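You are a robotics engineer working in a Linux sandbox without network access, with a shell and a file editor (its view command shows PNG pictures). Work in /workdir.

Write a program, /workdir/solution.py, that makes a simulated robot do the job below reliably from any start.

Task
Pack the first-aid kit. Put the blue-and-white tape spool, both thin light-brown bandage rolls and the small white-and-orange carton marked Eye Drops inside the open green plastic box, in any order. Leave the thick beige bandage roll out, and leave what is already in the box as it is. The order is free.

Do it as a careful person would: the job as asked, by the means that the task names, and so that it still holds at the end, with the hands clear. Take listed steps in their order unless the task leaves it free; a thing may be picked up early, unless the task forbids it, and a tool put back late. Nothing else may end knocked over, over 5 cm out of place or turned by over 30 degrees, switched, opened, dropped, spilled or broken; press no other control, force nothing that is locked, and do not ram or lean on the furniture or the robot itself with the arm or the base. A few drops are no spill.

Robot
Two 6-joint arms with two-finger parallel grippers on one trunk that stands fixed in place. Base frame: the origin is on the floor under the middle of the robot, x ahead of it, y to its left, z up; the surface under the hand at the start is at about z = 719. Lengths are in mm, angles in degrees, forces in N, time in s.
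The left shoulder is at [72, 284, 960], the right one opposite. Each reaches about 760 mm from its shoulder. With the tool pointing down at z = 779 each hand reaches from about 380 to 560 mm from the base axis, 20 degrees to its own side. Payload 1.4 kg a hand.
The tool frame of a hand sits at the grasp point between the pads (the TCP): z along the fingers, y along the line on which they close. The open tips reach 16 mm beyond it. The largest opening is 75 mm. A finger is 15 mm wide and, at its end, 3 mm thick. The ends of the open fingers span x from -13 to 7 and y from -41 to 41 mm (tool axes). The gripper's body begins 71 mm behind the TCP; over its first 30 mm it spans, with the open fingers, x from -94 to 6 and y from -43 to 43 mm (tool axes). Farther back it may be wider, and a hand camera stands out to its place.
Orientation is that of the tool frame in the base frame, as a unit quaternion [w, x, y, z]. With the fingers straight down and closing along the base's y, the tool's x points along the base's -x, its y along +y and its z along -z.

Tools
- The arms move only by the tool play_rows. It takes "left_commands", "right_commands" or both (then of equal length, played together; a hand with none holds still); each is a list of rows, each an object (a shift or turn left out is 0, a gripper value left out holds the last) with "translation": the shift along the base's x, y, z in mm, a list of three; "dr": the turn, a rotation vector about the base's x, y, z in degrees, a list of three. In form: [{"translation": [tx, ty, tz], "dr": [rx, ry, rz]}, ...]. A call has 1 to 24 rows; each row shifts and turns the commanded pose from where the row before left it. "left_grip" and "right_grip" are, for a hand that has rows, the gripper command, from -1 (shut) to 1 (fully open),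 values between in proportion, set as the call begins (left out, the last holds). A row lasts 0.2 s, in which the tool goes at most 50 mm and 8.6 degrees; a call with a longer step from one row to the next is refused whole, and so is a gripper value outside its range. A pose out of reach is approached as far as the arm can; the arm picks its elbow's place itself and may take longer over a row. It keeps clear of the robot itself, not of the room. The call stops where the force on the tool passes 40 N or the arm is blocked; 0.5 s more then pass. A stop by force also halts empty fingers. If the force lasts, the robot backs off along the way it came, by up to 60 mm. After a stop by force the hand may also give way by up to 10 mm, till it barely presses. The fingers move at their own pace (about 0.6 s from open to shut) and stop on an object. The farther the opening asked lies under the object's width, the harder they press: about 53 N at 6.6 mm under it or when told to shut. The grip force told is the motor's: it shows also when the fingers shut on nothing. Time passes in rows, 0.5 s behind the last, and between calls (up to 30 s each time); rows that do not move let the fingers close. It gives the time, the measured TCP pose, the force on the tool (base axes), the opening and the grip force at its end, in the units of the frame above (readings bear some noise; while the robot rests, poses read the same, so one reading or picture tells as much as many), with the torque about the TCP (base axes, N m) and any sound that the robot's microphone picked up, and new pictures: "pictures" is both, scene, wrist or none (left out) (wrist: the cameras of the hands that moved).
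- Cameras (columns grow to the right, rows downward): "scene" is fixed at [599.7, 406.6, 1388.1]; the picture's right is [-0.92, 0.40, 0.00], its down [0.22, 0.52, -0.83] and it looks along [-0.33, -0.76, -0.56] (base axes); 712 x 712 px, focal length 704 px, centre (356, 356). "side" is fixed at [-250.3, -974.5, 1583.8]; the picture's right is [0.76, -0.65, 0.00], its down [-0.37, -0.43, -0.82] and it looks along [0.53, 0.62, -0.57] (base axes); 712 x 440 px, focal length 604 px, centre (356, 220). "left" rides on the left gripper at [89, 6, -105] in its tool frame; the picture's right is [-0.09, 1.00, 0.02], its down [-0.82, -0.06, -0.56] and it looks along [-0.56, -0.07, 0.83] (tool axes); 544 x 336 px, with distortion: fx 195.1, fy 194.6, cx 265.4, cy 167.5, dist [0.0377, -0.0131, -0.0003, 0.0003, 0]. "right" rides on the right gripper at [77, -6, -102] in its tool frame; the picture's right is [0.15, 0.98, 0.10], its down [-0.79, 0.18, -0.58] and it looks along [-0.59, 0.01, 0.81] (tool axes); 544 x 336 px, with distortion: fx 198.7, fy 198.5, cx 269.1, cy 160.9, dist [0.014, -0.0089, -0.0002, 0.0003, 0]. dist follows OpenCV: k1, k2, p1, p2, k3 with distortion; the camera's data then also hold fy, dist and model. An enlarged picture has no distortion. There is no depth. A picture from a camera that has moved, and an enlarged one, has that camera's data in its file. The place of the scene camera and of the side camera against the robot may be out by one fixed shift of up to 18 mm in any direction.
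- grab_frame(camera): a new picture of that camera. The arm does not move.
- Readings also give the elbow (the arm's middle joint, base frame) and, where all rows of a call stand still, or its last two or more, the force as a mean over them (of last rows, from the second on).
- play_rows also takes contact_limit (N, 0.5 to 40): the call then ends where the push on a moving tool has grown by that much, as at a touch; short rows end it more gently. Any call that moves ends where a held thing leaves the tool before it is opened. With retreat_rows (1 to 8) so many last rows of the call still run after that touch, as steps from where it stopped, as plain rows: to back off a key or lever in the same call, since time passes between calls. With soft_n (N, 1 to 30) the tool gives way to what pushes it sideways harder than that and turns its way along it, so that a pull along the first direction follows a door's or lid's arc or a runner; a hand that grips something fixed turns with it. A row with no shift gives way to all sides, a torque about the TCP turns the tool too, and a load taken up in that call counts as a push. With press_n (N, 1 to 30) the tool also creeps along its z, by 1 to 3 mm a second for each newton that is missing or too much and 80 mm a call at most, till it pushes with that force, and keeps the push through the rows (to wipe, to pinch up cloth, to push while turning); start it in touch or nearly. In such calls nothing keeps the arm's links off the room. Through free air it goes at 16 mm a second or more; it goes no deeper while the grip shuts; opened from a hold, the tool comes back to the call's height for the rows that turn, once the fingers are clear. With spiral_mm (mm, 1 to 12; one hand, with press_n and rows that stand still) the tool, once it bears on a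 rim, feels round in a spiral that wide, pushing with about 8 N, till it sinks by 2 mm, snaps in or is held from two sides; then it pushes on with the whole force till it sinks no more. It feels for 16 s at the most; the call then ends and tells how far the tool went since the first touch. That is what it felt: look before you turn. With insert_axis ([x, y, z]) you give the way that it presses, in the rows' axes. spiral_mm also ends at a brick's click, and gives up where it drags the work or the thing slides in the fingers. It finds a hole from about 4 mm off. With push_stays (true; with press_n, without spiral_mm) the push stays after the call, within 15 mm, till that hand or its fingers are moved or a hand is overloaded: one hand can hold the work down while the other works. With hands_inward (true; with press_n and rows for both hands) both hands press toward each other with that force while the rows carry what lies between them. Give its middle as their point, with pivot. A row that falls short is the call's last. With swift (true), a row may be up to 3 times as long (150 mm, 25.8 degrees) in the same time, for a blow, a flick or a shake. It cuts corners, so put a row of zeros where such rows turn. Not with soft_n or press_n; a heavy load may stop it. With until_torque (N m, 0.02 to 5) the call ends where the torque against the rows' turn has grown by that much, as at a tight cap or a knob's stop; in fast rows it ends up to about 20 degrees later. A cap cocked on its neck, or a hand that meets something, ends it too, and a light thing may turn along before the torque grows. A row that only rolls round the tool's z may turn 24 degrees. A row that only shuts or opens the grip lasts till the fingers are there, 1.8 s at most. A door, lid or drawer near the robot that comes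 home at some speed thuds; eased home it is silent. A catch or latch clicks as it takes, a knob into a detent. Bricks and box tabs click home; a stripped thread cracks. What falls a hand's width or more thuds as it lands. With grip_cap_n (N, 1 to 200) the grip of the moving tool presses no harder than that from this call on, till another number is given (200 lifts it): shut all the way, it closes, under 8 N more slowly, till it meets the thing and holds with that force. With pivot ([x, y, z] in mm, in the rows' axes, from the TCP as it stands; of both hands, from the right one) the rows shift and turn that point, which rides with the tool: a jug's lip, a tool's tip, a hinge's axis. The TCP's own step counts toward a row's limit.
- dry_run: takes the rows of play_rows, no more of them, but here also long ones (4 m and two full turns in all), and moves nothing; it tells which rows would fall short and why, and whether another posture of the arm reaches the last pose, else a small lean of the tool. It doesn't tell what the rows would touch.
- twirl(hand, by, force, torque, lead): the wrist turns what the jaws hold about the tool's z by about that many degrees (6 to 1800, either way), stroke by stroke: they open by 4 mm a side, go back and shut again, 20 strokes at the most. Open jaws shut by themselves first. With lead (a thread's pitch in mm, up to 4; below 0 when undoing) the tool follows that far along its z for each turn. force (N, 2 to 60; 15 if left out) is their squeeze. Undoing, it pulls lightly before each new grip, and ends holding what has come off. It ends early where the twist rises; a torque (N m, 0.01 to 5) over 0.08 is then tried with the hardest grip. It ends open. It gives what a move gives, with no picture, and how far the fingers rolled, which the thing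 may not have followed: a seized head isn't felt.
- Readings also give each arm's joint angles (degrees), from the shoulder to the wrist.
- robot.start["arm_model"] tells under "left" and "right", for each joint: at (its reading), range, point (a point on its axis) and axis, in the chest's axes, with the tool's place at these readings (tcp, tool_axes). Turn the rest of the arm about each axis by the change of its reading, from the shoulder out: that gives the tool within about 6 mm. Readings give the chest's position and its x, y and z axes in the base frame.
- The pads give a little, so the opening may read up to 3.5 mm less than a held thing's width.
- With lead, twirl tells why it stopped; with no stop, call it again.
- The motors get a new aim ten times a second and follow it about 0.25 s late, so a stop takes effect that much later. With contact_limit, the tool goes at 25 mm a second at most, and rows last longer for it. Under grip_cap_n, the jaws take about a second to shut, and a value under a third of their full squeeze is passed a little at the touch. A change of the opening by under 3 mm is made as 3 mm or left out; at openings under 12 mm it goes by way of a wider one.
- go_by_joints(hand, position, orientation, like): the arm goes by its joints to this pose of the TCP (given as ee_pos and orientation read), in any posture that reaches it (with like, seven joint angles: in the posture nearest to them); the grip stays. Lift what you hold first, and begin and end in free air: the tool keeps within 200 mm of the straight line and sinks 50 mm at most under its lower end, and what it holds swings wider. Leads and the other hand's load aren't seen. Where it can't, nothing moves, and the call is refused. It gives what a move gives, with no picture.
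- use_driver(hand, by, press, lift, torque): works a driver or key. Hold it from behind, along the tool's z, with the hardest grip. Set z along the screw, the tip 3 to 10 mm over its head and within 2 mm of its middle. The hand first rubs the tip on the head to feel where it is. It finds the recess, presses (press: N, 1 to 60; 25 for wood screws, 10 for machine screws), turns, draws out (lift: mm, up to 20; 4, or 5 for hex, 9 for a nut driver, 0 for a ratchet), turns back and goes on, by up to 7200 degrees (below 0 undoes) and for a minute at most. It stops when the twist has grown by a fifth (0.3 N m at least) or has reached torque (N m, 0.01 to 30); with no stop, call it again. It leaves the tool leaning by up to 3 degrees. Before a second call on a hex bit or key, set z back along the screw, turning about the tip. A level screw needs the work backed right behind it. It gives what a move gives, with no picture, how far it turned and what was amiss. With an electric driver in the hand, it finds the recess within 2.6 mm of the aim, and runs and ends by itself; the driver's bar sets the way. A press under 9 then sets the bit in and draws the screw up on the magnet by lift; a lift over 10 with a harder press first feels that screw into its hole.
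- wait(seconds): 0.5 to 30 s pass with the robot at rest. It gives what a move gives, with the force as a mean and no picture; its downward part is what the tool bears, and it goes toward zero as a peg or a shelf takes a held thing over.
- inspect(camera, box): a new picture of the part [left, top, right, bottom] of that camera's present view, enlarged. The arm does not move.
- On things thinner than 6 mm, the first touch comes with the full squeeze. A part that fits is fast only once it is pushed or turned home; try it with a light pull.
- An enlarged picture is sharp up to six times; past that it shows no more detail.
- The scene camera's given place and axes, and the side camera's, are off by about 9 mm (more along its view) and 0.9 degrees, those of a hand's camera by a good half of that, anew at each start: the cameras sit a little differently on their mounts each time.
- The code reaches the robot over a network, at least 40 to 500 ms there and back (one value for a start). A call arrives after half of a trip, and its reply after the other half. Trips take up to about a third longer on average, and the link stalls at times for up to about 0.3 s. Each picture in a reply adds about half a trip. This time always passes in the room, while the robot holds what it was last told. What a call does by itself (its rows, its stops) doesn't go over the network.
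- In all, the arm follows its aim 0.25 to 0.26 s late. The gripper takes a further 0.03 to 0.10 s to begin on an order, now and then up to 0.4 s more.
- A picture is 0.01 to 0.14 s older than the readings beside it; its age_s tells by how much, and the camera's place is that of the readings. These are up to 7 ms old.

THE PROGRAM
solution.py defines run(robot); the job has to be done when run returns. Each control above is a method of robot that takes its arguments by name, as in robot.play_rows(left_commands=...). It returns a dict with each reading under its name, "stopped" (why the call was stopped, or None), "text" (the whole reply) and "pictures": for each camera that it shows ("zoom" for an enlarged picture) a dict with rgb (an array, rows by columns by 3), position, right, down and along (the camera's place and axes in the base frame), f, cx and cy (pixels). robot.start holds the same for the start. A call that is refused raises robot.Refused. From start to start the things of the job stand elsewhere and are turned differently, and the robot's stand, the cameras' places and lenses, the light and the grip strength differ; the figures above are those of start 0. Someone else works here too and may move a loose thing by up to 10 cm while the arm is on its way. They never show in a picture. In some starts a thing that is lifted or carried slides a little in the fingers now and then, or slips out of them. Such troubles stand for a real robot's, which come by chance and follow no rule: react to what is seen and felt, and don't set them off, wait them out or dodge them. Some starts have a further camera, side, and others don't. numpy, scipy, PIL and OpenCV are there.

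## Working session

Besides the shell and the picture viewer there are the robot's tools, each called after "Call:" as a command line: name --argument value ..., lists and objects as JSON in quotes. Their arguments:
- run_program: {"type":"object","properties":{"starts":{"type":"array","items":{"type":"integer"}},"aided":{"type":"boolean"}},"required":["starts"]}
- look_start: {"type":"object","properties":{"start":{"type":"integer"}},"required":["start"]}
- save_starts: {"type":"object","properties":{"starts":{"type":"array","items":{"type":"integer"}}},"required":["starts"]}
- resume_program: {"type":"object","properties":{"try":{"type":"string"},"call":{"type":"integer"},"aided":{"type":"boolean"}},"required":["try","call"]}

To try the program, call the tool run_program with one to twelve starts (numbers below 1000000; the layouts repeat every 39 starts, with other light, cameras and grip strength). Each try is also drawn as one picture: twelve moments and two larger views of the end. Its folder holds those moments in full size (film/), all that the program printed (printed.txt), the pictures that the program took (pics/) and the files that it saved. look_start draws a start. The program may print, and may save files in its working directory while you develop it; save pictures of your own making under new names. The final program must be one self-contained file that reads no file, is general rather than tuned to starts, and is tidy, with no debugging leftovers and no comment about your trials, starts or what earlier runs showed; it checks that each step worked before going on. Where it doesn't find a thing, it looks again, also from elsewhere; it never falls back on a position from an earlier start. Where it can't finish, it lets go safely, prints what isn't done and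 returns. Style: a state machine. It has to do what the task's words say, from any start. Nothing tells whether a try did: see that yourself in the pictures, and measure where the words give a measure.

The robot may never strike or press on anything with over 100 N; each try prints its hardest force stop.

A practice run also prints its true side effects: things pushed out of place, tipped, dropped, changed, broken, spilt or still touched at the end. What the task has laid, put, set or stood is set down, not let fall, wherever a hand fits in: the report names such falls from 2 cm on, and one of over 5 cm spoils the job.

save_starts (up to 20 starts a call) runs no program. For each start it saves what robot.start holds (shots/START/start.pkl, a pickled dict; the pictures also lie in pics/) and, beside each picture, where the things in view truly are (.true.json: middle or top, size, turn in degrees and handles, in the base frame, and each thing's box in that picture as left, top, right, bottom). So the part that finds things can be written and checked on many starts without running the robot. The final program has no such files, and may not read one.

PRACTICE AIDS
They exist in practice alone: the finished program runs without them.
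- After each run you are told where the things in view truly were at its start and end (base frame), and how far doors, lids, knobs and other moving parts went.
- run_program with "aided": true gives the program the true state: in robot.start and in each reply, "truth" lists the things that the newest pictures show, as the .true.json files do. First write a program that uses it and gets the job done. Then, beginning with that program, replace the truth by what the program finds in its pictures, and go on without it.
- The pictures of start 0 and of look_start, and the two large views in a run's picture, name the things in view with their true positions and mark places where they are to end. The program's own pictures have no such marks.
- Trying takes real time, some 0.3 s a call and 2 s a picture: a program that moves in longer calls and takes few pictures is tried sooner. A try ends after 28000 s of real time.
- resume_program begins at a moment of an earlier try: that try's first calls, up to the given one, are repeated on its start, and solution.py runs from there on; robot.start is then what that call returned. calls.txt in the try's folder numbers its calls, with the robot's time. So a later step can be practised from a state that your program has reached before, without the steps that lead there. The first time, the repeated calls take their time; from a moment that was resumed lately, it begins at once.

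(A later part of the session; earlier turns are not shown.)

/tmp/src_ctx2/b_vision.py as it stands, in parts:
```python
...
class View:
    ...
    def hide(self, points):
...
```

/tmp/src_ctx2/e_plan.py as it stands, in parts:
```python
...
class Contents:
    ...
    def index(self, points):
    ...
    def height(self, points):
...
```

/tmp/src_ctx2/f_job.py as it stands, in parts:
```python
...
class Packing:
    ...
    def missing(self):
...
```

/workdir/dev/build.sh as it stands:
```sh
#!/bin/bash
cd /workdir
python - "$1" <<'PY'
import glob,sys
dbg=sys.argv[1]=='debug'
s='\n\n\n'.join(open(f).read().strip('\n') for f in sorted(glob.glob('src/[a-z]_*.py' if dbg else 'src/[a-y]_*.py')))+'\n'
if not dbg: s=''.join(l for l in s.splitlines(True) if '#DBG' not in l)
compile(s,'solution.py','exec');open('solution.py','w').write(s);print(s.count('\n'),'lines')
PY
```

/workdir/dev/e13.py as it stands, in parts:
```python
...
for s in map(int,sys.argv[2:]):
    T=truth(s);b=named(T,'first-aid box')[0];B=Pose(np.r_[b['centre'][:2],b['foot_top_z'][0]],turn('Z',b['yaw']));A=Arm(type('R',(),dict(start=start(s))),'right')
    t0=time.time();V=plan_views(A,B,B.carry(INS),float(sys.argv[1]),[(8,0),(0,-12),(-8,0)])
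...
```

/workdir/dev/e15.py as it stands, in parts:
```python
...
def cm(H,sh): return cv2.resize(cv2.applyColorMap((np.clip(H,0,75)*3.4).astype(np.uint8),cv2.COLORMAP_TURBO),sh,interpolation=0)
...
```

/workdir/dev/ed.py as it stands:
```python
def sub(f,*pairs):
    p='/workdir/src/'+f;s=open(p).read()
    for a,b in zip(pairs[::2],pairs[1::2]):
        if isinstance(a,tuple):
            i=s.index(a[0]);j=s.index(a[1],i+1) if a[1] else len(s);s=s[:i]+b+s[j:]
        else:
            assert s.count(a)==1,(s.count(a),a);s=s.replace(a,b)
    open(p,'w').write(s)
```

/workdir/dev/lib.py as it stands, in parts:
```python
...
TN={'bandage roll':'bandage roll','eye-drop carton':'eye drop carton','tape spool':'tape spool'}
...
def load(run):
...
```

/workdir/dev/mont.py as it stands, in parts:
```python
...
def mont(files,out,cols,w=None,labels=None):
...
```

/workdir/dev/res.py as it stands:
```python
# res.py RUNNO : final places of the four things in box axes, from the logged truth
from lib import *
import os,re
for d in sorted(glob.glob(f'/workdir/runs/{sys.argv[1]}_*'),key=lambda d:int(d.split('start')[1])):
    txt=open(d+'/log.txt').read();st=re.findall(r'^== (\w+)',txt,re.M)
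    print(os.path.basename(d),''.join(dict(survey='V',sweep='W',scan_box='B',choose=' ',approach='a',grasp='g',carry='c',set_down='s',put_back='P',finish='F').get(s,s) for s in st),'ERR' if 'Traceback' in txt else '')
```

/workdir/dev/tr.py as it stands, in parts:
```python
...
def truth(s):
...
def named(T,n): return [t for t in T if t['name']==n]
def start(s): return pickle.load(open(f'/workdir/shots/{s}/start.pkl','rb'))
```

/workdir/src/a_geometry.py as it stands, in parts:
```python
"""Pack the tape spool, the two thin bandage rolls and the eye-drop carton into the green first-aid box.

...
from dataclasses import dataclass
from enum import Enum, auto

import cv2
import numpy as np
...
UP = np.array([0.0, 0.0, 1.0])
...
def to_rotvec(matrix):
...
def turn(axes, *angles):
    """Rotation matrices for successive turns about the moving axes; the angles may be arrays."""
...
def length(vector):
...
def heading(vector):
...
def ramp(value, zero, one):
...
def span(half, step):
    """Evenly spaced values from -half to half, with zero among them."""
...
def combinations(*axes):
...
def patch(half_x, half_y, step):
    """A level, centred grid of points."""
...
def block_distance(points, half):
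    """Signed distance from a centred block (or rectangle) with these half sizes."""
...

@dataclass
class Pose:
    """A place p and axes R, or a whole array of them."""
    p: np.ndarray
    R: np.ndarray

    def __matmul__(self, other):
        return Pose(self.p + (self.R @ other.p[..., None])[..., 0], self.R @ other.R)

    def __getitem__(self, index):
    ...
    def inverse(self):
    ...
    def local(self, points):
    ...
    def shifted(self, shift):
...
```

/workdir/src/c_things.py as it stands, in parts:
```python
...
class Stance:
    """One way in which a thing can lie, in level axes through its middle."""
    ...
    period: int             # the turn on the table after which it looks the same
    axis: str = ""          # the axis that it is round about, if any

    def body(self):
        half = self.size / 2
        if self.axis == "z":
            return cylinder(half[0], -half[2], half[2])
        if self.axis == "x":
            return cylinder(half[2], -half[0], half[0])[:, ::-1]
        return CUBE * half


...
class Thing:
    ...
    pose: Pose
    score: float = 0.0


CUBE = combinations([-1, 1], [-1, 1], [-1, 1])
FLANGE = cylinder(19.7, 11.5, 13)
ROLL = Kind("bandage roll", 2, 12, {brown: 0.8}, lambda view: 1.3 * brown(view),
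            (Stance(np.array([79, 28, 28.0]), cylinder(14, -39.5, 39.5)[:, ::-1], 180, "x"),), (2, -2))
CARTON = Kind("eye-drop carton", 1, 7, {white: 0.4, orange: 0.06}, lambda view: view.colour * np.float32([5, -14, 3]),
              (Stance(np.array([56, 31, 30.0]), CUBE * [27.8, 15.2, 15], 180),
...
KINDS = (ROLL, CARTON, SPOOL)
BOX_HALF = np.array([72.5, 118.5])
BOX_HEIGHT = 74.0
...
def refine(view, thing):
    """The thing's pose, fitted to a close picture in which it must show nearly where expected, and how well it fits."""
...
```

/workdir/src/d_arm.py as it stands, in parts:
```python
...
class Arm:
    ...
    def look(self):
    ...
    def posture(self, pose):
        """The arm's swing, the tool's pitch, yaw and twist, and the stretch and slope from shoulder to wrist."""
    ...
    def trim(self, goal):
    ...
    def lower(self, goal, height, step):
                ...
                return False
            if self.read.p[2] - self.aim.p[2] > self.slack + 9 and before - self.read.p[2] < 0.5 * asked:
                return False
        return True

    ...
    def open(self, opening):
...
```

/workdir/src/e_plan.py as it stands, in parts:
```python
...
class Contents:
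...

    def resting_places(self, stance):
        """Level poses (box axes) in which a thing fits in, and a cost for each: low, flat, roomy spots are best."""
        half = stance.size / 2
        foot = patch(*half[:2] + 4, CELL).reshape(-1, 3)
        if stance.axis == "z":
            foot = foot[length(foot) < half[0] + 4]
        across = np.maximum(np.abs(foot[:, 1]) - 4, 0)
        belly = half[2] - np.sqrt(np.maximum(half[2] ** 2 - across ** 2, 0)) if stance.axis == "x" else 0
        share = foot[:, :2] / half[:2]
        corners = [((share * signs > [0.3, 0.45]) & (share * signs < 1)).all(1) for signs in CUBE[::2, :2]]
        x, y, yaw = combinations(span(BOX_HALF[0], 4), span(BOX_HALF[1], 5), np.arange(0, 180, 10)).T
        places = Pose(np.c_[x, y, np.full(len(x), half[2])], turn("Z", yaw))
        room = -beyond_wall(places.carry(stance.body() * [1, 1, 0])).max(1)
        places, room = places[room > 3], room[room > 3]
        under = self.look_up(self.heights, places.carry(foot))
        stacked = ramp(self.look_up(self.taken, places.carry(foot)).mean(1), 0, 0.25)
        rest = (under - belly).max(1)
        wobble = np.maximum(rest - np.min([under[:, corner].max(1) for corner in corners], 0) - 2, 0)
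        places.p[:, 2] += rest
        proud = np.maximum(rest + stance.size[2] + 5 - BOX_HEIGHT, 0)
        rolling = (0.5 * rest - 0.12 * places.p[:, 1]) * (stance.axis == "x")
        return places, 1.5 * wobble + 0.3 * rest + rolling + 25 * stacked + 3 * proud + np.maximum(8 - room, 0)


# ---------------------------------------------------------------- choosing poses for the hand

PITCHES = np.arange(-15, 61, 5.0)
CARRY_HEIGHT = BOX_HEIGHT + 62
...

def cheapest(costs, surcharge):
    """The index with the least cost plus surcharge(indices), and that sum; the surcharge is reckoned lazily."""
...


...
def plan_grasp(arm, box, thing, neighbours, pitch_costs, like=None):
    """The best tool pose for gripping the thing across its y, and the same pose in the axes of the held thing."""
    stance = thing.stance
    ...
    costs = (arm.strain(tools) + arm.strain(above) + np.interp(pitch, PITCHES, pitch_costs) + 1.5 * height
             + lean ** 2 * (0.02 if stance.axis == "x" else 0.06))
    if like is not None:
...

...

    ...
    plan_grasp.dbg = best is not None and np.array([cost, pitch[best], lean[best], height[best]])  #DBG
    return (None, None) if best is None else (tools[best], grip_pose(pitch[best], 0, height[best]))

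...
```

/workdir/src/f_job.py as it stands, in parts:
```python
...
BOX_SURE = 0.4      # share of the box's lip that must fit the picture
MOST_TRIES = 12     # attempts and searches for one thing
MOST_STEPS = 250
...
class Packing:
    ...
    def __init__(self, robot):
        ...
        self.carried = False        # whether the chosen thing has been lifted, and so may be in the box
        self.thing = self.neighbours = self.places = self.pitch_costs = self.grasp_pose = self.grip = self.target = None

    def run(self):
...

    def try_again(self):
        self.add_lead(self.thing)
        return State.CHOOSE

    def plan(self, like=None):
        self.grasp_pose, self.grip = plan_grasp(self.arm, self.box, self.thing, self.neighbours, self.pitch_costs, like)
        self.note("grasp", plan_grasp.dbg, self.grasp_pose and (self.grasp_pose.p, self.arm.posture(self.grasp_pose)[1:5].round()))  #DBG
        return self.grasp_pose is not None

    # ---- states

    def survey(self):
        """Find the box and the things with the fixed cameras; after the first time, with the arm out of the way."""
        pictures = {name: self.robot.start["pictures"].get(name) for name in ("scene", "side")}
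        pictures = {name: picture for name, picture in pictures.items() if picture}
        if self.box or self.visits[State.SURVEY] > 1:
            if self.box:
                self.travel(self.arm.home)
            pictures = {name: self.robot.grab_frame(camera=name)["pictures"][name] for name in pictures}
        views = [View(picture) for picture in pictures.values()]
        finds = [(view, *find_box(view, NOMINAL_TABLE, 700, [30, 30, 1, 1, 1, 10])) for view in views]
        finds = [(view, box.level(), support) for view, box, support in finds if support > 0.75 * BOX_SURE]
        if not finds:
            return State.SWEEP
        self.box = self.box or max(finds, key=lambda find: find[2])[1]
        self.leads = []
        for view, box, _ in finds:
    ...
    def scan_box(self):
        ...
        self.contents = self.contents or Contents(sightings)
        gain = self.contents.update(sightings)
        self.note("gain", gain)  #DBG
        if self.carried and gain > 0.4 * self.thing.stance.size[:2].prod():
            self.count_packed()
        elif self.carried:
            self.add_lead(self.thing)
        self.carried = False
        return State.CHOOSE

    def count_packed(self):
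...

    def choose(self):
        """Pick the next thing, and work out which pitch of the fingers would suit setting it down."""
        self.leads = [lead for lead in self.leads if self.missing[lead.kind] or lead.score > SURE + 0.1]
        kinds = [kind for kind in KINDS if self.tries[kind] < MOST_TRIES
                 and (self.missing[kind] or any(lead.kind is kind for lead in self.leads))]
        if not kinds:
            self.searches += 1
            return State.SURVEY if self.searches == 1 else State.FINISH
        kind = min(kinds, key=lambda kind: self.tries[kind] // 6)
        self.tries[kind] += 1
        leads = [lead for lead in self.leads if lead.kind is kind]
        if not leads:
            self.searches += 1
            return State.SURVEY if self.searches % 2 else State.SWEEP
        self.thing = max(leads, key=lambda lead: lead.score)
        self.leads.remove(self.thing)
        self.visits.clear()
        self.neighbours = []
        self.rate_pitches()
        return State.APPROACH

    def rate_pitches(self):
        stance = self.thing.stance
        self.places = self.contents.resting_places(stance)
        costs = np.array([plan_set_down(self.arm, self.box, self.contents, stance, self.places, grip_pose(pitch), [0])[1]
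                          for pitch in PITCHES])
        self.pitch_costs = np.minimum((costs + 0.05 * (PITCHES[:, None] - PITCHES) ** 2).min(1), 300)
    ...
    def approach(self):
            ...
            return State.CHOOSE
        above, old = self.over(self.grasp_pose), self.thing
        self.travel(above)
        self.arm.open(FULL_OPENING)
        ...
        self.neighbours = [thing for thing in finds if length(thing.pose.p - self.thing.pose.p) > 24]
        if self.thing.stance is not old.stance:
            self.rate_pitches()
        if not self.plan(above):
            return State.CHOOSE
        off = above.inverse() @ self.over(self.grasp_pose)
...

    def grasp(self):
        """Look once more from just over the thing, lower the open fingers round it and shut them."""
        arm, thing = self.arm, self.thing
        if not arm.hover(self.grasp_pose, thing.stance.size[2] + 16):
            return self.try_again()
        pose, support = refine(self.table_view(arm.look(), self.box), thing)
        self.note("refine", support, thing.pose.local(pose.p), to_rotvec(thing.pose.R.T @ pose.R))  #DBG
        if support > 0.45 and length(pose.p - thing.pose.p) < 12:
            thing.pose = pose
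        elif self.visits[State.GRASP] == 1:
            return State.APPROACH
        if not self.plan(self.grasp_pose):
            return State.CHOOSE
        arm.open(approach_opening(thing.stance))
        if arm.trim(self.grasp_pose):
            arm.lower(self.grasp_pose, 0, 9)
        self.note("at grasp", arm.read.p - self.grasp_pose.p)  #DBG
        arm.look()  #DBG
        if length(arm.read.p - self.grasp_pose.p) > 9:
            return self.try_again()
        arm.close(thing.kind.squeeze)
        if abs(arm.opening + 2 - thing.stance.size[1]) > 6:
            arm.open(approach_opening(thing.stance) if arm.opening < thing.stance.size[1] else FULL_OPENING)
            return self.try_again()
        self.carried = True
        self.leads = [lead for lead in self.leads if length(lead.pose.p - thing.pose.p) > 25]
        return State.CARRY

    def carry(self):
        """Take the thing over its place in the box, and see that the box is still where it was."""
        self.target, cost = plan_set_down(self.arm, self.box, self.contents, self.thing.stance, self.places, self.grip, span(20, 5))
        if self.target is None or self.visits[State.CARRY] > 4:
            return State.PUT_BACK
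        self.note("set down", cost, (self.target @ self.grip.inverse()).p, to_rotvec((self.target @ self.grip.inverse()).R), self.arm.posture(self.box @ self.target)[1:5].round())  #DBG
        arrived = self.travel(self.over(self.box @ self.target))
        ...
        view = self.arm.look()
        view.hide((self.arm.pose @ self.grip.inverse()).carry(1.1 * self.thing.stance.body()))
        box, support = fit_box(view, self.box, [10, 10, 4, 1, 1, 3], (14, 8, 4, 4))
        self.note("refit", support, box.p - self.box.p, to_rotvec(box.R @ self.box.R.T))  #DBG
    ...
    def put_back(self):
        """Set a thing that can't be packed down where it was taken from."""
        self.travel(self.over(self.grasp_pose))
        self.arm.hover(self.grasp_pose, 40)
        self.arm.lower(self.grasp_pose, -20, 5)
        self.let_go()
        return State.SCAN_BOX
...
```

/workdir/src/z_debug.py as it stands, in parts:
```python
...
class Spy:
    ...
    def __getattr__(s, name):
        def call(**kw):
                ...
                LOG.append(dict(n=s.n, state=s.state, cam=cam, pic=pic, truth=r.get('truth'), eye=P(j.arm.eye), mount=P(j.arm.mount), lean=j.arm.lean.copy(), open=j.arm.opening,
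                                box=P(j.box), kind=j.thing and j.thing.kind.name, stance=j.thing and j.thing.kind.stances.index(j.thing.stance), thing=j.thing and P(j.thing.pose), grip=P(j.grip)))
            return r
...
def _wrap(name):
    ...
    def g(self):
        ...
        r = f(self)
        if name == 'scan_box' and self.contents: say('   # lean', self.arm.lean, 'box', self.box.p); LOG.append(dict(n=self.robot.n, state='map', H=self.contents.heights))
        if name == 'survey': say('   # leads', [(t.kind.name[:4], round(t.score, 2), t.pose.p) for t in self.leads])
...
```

```bash
cd /workdir; f(){ grep -B$3 -m$4 "$2" runs/$1/log.txt | grep -v picture | sed -E 's/  */ /g; s/[][]//g; s/ o=.*//; s/ r t=[0-9.]*//' | tail -$5; }; f 010_start4 'touch' 15 4 15;  f 010_start13 'touch' 12 2 12; python dev/show.py 010_start4 5 300 maps; cp view/a.png view/b.png;  python dev/show.py 010_start4 4 375 set_down; python - <<'E'
import cv2,numpy as np
cv2.imwrite('view/a.png',np.vstack([cv2.imread('view/b.png'),cv2.imread('view/a.png')]))
E
```

```text
 157 n=3 p= 620.3 -319.6 841.9 lag= 2.4 -1.8 9.3 F= 6.8 0.0 -0.7
 158 n=3 p= 623.4 -321.5 844.0 lag= 3.1 -1.2 9.4 F= 5.0 1.5 -2.8
 159 n=7 p= 633.0 -321.4 833.6 lag=-0.7 -0.9 -7.9 F=0.1 0.0 1.4
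 160 n=5 p= 628.7 -320.7 814.6 lag= 0.5 -1.3 -3.8 F=-0.7 -0.7 0.8
 161 n=5 p= 629.3 -320.1 802.0 lag= 1.3 -2.2 -3.5 F=-2.5 0.3 2.5
 162 n=5 p= 628.7 -321.5 788.7 lag= 3.6 -1.5 -2.1 F=-4.4 0.1 1.8
 163 n=3 p= 634.2 -320.8 786.1 lag= 0.6 -1.7 -4.6 F=-2.3 0.5 1.6
 164 n=3 p= 634.7 -321.2 783.3 lag=-1.0 -1.4 -6.9 F=-1.9 -0.1 1.1
 165 n=3 p= 633.1 -321.3 778.9 lag=-1.2 -1.1 -5.6 F=-2.1 -0.4 1.1
 166 n=3 p= 632.0 -321.0 773.9 lag=-0.2 -1.0 -5.8 F=-1.7 -0.4 2.8
 167 n=3 p= 631.0 -321.0 767.2 lag= 1.7 -0.9 -3.7 F=-3.3 -0.4 1.2
 168 n=3 p= 634.5 -320.6 766.8 lag= 0.1 -1.2 -7.2 F=-4.9 -1.9 2.8
 169 n=3 p= 638.0 -320.7 766.0 lag= -4.0 -1.3 -11.7 F=-2.7 -0.6 3.4
 170 n=4 p= 639.2 -320.8 765.7 lag= -8.9 -1.3 -18.5 F=-5.3 0.1 5.1
 # touch 7.94  5.9 0.1 -5.0
 73 n=3 p= 655.9 -363.4 851.9 lag= 1.8 -3.4 8.9 F= 4.1 0.6 -1.0
 74 n=7 p= 667.1 -366.2 843.5 lag= -1.8 -2.0 -10.1 F=1.1 0.0 1.7
 75 n=5 p= 664.8 -365.9 824.1 lag=-2.5 -1.1 -4.9 F=1.8 0.4 1.1
 76 n=5 p= 664.2 -365.7 811.7 lag=-0.9 -0.7 -4.9 F=-10.8 0.3 -0.1
 77 n=4 p= 665.3 -365.9 799.7 lag= 0.3 -0.2 -4.7 F=-5.5 1.4 0.6
 78 n=3 p= 669.5 -366.2 796.1 lag=-1.6 0.5 -4.3 F=-11.9 2.3 0.5
 79 n=3 p= 668.7 -365.2 793.6 lag=-1.6 0.2 -4.3 F= 3.5 -0.1 0.9
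 80 n=3 p= 668.2 -365.2 790.0 lag=-1.3 -0.0 -6.0 F= 2.2 -0.3 -0.2
 81 n=3 p= 668.8 -365.5 788.1 lag=-2.2 0.2 -9.4 F=-5.5 1.0 1.8
 82 n=3 p= 671.1 -365.7 787.6 lag= -4.7 0.4 -14.2 F=-2.4 -0.5 3.1
 83 n=4 p= 673.8 -365.2 786.7 lag= -9.6 0.2 -19.3 F=-11.0 1.5 3.3
 # touch 10.1 5.2 0.2 2.1
```

View /workdir/view/a.png

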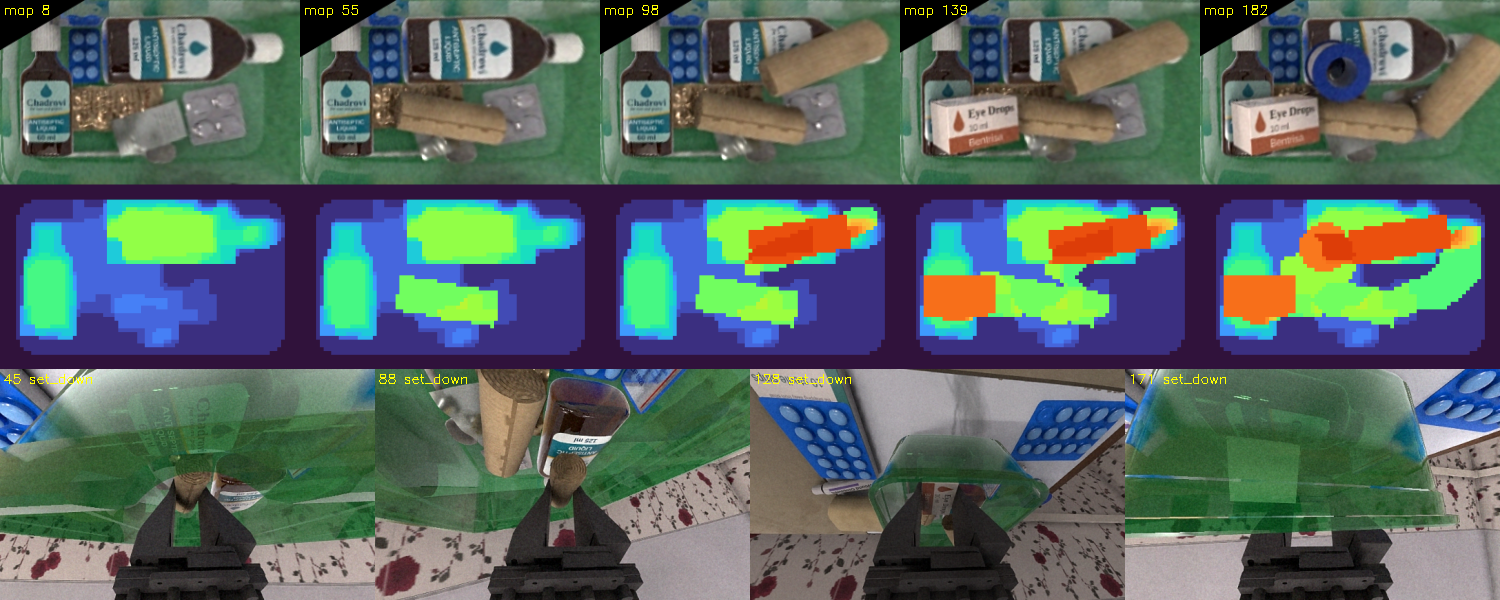

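```bash
cd /workdir/dev; python - <<'E'
from ed import sub
sub('d_arm.py',
'''            if self.read.p[2] - self.aim.p[2] > self.slack + 9 and before - self.read.p[2] < 0.5 * asked:
                return False
''','''            trail, followed = self.read.p[2] - self.aim.p[2], (before - self.read.p[2]) / asked
            if trail > self.slack + 9 and followed < 0.4:
                return False
            if followed > 0.8:
                self.slack += 0.3 * (trail - self.slack)
''')
sub('e_plan.py','PITCHES = np.arange(-15, 61, 5.0)','PITCHES = np.arange(-35, 61, 5.0)',
('    def resting_places','# ---------------------------------------------------------------- choosing'),'''    def resting_places(self, stance):
        """Level poses (box axes) in which a thing fits in, and a cost for each: low, flat, roomy spots are best."""
        half = stance.size / 2
        foot = patch(*half[:2] + 7, CELL).reshape(-1, 3)
        beyond = length(foot) - half[0] if stance.axis == "z" else block_distance(foot[:, :2], half[:2])
        across = np.maximum(np.abs(foot[:, 1]) - 4, 0)
        belly = half[2] - np.sqrt(np.maximum(half[2] ** 2 - across ** 2, 0)) if stance.axis == "x" else 0
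        corners = [(foot[:, :2] * signs > half[:2] * [0.3, 0.45]).all(1) & (beyond < 0) for signs in CUBE[::2, :2]]
        x, y, yaw = combinations(span(BOX_HALF[0], 4), span(BOX_HALF[1], 5), np.arange(0, 180, 10)).T
        places = Pose(np.c_[x, y, np.full(len(x), half[2])], turn("Z", yaw))
        room = -beyond_wall(places.carry(stance.body() * [1, 1, 0])).max(1)
        places, room = places[room > 3], room[room > 3]
        feet = places.carry(foot)
        under = self.look_up(self.heights, feet)
        rest = (under - belly)[:, beyond < 1.5].max(1)
        cramped = (under - belly)[:, beyond < 7].max(1) - rest + 3 * np.maximum(8 - room, 0)
        wobble = np.maximum(rest - np.min([under[:, corner].max(1) for corner in corners], 0) - 3, 0)
        stacked = ramp(self.look_up(self.taken, feet[:, beyond < 1.5]).mean(1), 0, 0.25)
        proud = np.maximum(rest + stance.size[2] + 5 - BOX_HEIGHT, 0)
        costs = 1.5 * wobble + (1.2 if stance.axis == "x" else 0.3) * rest + 0.3 * cramped + 25 * stacked + 3 * proud
        if not self.taken.any():
            costs -= 0.4 * feet[:, beyond < 0, 1].min(1)    # begin at the far end, to leave the free floor in one piece
        return places.shifted(np.outer(rest, UP)), costs - costs.min()


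''',
'''    return (None, None) if best is None else (tools[best], grip_pose(pitch[best], 0, height[best]))''',
'''    return None if best is None else Grasp(thing, tools[best], grip_pose(pitch[best], 0, height[best]), cost)''',
'''    """The best tool pose for gripping the thing across its y, and the same pose in the axes of the held thing."""''',
'''    """The best way to grip the thing across its y, if there is one."""''',
'''def cheapest(''','''@dataclass
class Grasp:
    thing: Thing
    tool: Pose      # in the base frame
    grip: Pose      # the tool in the axes of the held thing
    cost: float


def cheapest(''')
sub('c_things.py',
'''    axis: str = ""          # the axis that it is round about, if any
''','''    axis: str = ""          # the axis that it is round about, if any

    @cached_property
    def turned(self):
        """The same stance of a block, in axes that are turned by a quarter."""
        other = Stance(self.size[[1, 0, 2]], self.marked[:, [1, 0, 2]], self.period)
        other.turned = self
        return other
''',
'''    score: float = 0.0
''','''    score: float = 0.0

    def ways(self):
        """The thing, described once for each direction (its y) in which it can be gripped."""
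        if self.stance.axis:
            return [self]
        return [self, Thing(self.kind, self.stance.turned, Pose(self.pose.p, self.pose.R @ turn("Z", 90)), self.score)]
''')
sub('a_geometry.py','from enum import Enum, auto\n','from enum import Enum, auto\nfrom functools import cached_property\n')
sub('e_plan.py','''             + lean ** 2 * (0.02 if stance.axis == "x" else 0.06))''','''             + lean ** 2 * (0.02 if stance.axis == "x" else 0.06) + 0.6 * stance.size[1])''')
sub('f_job.py',
'''        self.thing = self.neighbours = self.places = self.pitch_costs = self.grasp_pose = self.grip = self.target = None
''','''        self.room = {}              # stance -> its resting places in the box, and the cost of each pitch of the fingers
        self.thing = self.neighbours = self.hold = self.target = None
''',
('    def try_again','    # ---- states'),'''    def try_again(self):
        self.tries[self.thing.kind] += 1
        self.add_lead(self.thing)
        return State.CHOOSE

    def room_for(self, stance):
        if stance not in self.room:
            places = self.contents.resting_places(stance)
            costs = np.array([plan_set_down(self.arm, self.box, self.contents, stance, places, grip_pose(pitch), [0])[1]
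                              for pitch in PITCHES])
            self.room[stance] = places, np.minimum((costs + 0.05 * (PITCHES[:, None] - PITCHES) ** 2).min(1), 300)
            self.note("pitch costs", costs.round())  #DBG
        return self.room[stance]

    def plan(self):
        """Choose how to grip the thing, keeping near the last choice; tell whether there is a way."""
        like = self.hold and self.hold.tool
        holds = [plan_grasp(self.arm, self.box, way, self.neighbours, self.room_for(way.stance)[1], like)
                 for way in self.thing.ways()]
        self.hold = min(filter(None, holds), key=lambda hold: hold.cost, default=None)
        if self.hold:
            self.thing = self.hold.thing
        self.note("grasp", self.hold and (round(self.hold.cost), self.thing.stance.size[1], 180 - to_rotvec(self.hold.grip.R)[1].round() % 360, self.hold.tool.p, self.arm.posture(self.hold.tool)[1:5].round()))  #DBG
        return self.hold is not None

''',
'''        elif self.carried:
            self.add_lead(self.thing)
        self.carried = False
        return State.CHOOSE
''','''        elif self.carried:
            self.carried = False
            return self.try_again()
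        return State.CHOOSE
''',
'''        gain = self.contents.update(sightings)
''','''        gain = self.contents.update(sightings)
        self.room = {}
''',
('    def choose(','        self.travel(above)'),'''    def choose(self):
        """Pick the next lead, or search for one. When all is packed, one more survey shows if anything is left."""
        leads = [lead for lead in self.leads if lead.score > (LIKELY if self.searches and self.missing[lead.kind] else SURE)]
        kinds = [kind for kind in KINDS if self.tries[kind] < MOST_TRIES
                 and (self.missing[kind] or any(lead.kind is kind and lead.score > SURE + 0.15 for lead in leads))]
        if not kinds:
            self.searches += 1
            return State.SURVEY if self.searches == 1 else State.FINISH
        kind = min(kinds, key=lambda kind: self.tries[kind] // 4)
        leads = [lead for lead in leads if lead.kind is kind]
        if not leads:
            self.tries[kind] += 1
            self.searches += 1
            return State.SURVEY if self.searches % 2 else State.SWEEP
        self.thing = max(leads, key=lambda lead: lead.score)
        self.leads.remove(self.thing)
        self.visits.clear()
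        self.neighbours, self.hold = [], None
        return State.APPROACH

    def approach(self):
        """Hover over the thing and find it with the hand camera, till the hand is over the place where it is."""
        if self.visits[State.APPROACH] > 6 or not self.plan():
            return State.CHOOSE
        above, old = self.over(self.hold.tool), self.thing
''',
'''        if self.thing.stance is not old.stance:
            self.rate_pitches()
        if not self.plan(above):
''','''        if not self.plan():
''',
'self.over(self.grasp_pose)\n        return','self.over(self.hold.tool)\n        return',
('    def grasp(','    def carry('),'''    def grasp(self):
        """Look once more from just over the thing, lower the open fingers round it and shut them."""
        arm, thing, planned = self.arm, self.thing, self.hold.tool
        if not arm.hover(planned, thing.stance.size[2] + 16):
            return self.try_again()
        pose, support = refine(self.table_view(arm.look(), self.box), thing)
        self.note("refine", support, thing.pose.local(pose.p), to_rotvec(thing.pose.R.T @ pose.R))  #DBG
        if support > 0.45 and length(pose.p - thing.pose.p) < 12:
            thing.pose = pose
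        elif self.visits[State.GRASP] == 1:
            return State.APPROACH
        if not self.plan() or length(to_rotvec(self.hold.tool.R @ planned.R.T)) > 20:
            return State.APPROACH
        tool = self.hold.tool
        arm.open(approach_opening(thing.stance))
        if arm.trim(tool):
            arm.lower(tool, 0, 9)
        self.note("at grasp", arm.read.p - tool.p)  #DBG
        arm.look()  #DBG
        if length(arm.read.p - tool.p) > 9:
            return self.try_again()
        arm.close(thing.kind.squeeze)
        if abs(arm.opening + 2 - thing.stance.size[1]) > 6:
            arm.open(max(approach_opening(thing.stance), arm.opening + 12))
            return self.try_again()
        self.carried = True
        self.leads = [lead for lead in self.leads if length(lead.pose.p - thing.pose.p) > 25]
        return State.CARRY

''',
'''        self.target, cost = plan_set_down(self.arm, self.box, self.contents, self.thing.stance, self.places, self.grip, span(20, 5))
''','''        stance, grip = self.thing.stance, self.hold.grip
        self.target, cost = plan_set_down(self.arm, self.box, self.contents, stance, self.room_for(stance)[0], grip, span(30, 6))
''',
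'(self.target @ self.grip.inverse()).p, to_rotvec((self.target @ self.grip.inverse()).R)','(self.target @ grip.inverse()).p, Rotation.from_matrix((self.target @ grip.inverse()).R).as_euler("ZXY", True).round()',
'view.hide((self.arm.pose @ self.grip.inverse()).carry(1.1 * self.thing.stance.body()))','view.hide((self.arm.pose @ grip.inverse()).carry(1.1 * stance.body()))',
'arm.pose @ self.grip.inverse())\n','arm.pose @ self.hold.grip.inverse())\n',
'''        self.travel(self.over(self.grasp_pose))
        self.arm.hover(self.grasp_pose, 40)
        self.arm.lower(self.grasp_pose, -20, 5)
''','''        self.travel(self.over(self.hold.tool))
        self.arm.hover(self.hold.tool, 40)
        self.arm.lower(self.hold.tool, -20, 5)
''','MOST_TRIES = 12 ','MOST_TRIES = 8  ')
sub('z_debug.py','grip=P(j.grip)','grip=P(j.hold and j.hold.grip)','j.thing.kind.stances.index(j.thing.stance)','j.thing.stance.size',
"H=self.contents.heights))","H=self.contents.heights, G=self.contents.ground))")
E
cat > e8.py <<'E'
# offline planner check with a logged height map; places the four things in turn
from lib import *
from e15 import cm
G=[e for e in load('010_start13')[0] if 'H' in e][0]['H'];ims=[]
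for s in map(int,sys.argv[1:]):
    C=Contents.__new__(Contents);C.measure=lambda s:G;C.changed=lambda a,b:G<-1;C.__init__(None)
    T=truth(s);b=named(T,'first-aid box')[0];J=Packing(type('R',(),dict(start=start(s))));J.note=lambda *a:0
    J.box=Pose(np.r_[b['centre'][:2],b['foot_top_z'][0]],turn('Z',b['yaw']));J.contents=C;print(s,end=': ');t0=time.time()
    for k in KINDS:
        for t in named(T,TN[k.name]):
            yaw=t['yaw'] if 'yaw' in t else heading(max(np.diff(t['corners'],axis=0)[:2],key=length))
            J.thing=Thing(k,k.stances[0],Pose(np.array(t['centre']),turn('Z',yaw)));J.hold=None;J.neighbours=[];J.room={}
            if not J.plan(): print(k.name,'NO GRASP',end=' | ');continue
            S=J.thing.stance;tool,c2=plan_set_down(J.arm,J.box,C,S,J.room_for(S)[0],J.hold.grip,span(30,6))
            if not tool: print('NO PLACE',end=' | ');continue
            o=tool@J.hold.grip.inverse();C.record(S,o);C.update(None);e=Rotation.from_matrix(o.R).as_euler('ZXY',True)
            print(f"{k.name[0]}{S.size[1]:.0f} p{180-to_rotvec(J.hold.grip.R)[1]%360:.0f} c{J.hold.cost-.6*S.size[1]-c2:.0f}+{c2:.0f} l{e[1]:.0f} t{e[2]:.0f}",end=' | ')
    print(f'{time.time()-t0:.0f}s');ims.append(cm(C.heights,(198,122)))
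mont(ims,'/workdir/view/a.png',5,None,sys.argv[1:])
E
python e8.py $(seq 0 19)
```

```text
0: b28 p30 c4+1 l0 t0 | b28 p15 c5+3 l-10 t-6 | e31 p27 c4+3 l0 t0 | t39 p25 c4+6 l0 t6 | 7s
1: b28 p30 c4+2 l0 t0 | b28 p5 c5+4 l0 t0 | e31 p-22 c6+10 l0 t-6 | t39 p45 c9+7 l0 t0 | 7s
2: b28 p42 c34+3 l0 t6 | b28 p15 c6+3 l-10 t-6 | e31 p-30 c5+16 l0 t-12 | t39 p0 c5+1 l0 t0 | 9s
3: b28 p25 c4+1 l0 t0 | b28 p5 c5+3 l0 t0 | e31 p32 c4+3 l0 t0 | t39 p30 c6+7 l0 t6 | 10s
4: b28 p40 c4+11 l0 t0 | b28 p40 c7+3 l0 t0 | e31 p35 c5+3 l0 t0 | t39 p50 c42+15 l0 t0 | 7s
5: b28 p25 c4+3 l0 t0 | b28 p5 c5+3 l0 t0 | e31 p25 c5+3 l0 t0 | t39 p45 c6+16 l0 t0 | 9s
6: b28 p30 c4+9 l-20 t0 | b28 p15 c6+4 l0 t0 | e31 p32 c4+3 l0 t0 | t39 p42 c17+11 l0 t12 | 10s
7: b28 p30 c4+1 l0 t0 | b28 p5 c5+3 l0 t0 | e31 p12 c5+6 l0 t-6 | t39 p45 c6+12 l0 t0 | 8s
8: b28 p45 c5+8 l0 t0 | b28 p10 c5+9 l-10 t0 | e31 p35 c4+3 l0 t0 | t39 p45 c17+20 l0 t12 | 8s
9: b28 p35 c5+3 l0 t0 | b28 p10 c5+4 l-10 t0 | e31 p40 c4+3 l0 t0 | t39 p48 c26+16 l0 t0 | 8s
10: b28 p30 c4+12 l-20 t0 | b28 p35 c7+5 l0 t0 | e31 p35 c5+3 l0 t0 | t39 p48 c22+15 l0 t6 | 8s
11: b28 p30 c4+1 l0 t0 | b28 p5 c5+4 l0 t0 | e31 p30 c4+3 l0 t0 | t39 p38 c9+13 l0 t12 | 9s
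12: b28 p40 c5+3 l0 t0 | b28 p10 c5+4 l-10 t0 | e31 p35 c6+3 l0 t0 | t39 p48 c15+17 l0 t0 | 7s
13: b28 p40 c4+11 l0 t0 | b28 p10 c5+8 l-10 t0 | e31 p18 c5+8 l6 t0 | t39 p48 c69+1 l0 t0 | 8s
14: b28 p30 c5+11 l0 t0 | b28 p10 c5+4 l-10 t0 | e31 p35 c4+3 l0 t0 | t39 p45 c19+20 l0 t12 | 9s
15: b28 p30 c5+29 l0 t0 | b28 p35 c8+21 l10 t0 | e31 p40 c5+10 l0 t0 | t39 p50 c107+31 l0 t6 | 9s
16: b28 p25 c5+4 l0 t0 | b28 p5 c5+3 l0 t0 | e31 p25 c5+3 l0 t0 | t39 p48 c16+17 l0 t0 | 8s
17: b28 p40 c5+8 l0 t0 | b28 p10 c5+4 l-10 t0 | e31 p38 c9+4 l0 t0 | t39 p48 c37+16 l0 t12 | 7s
18: b28 p30 c4+10 l-20 t0 | b28 p15 c5+7 l0 t-6 | e31 p35 c4+3 l0 t0 | t39 p45 c8+15 l0 t12 | 8s
19: b28 p25 c5+5 l0 t0 | b28 p5 c5+4 l0 t0 | e31 p27 c4+3 l0 t0 | t39 p15 c36+1 l0 t0 | 10s
```

View /workdir/view/a.png

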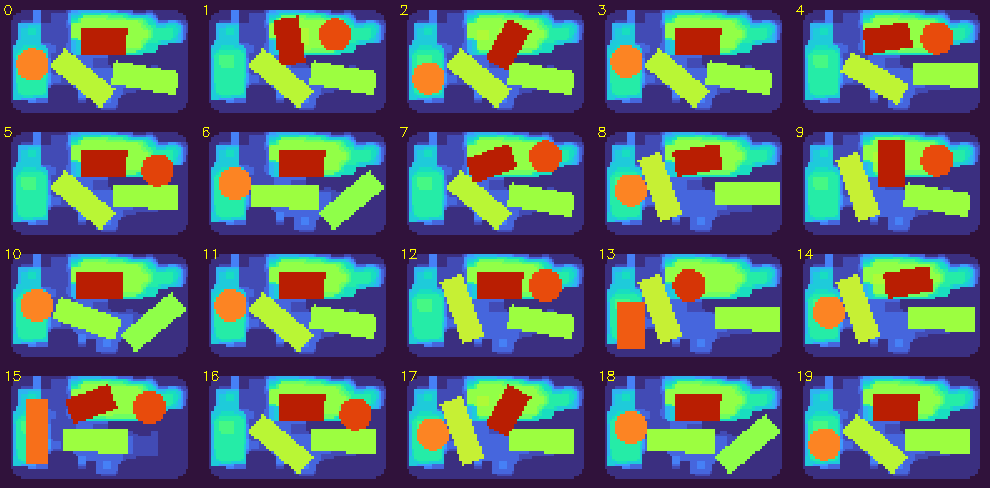

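```bash
cd /workdir/dev; python - <<'E'
from ed import sub
sub('e_plan.py','under[:, corner].max(1)','under[:, corner].mean(1)')
E
./build.sh debug
```

```text
1263 lines
```

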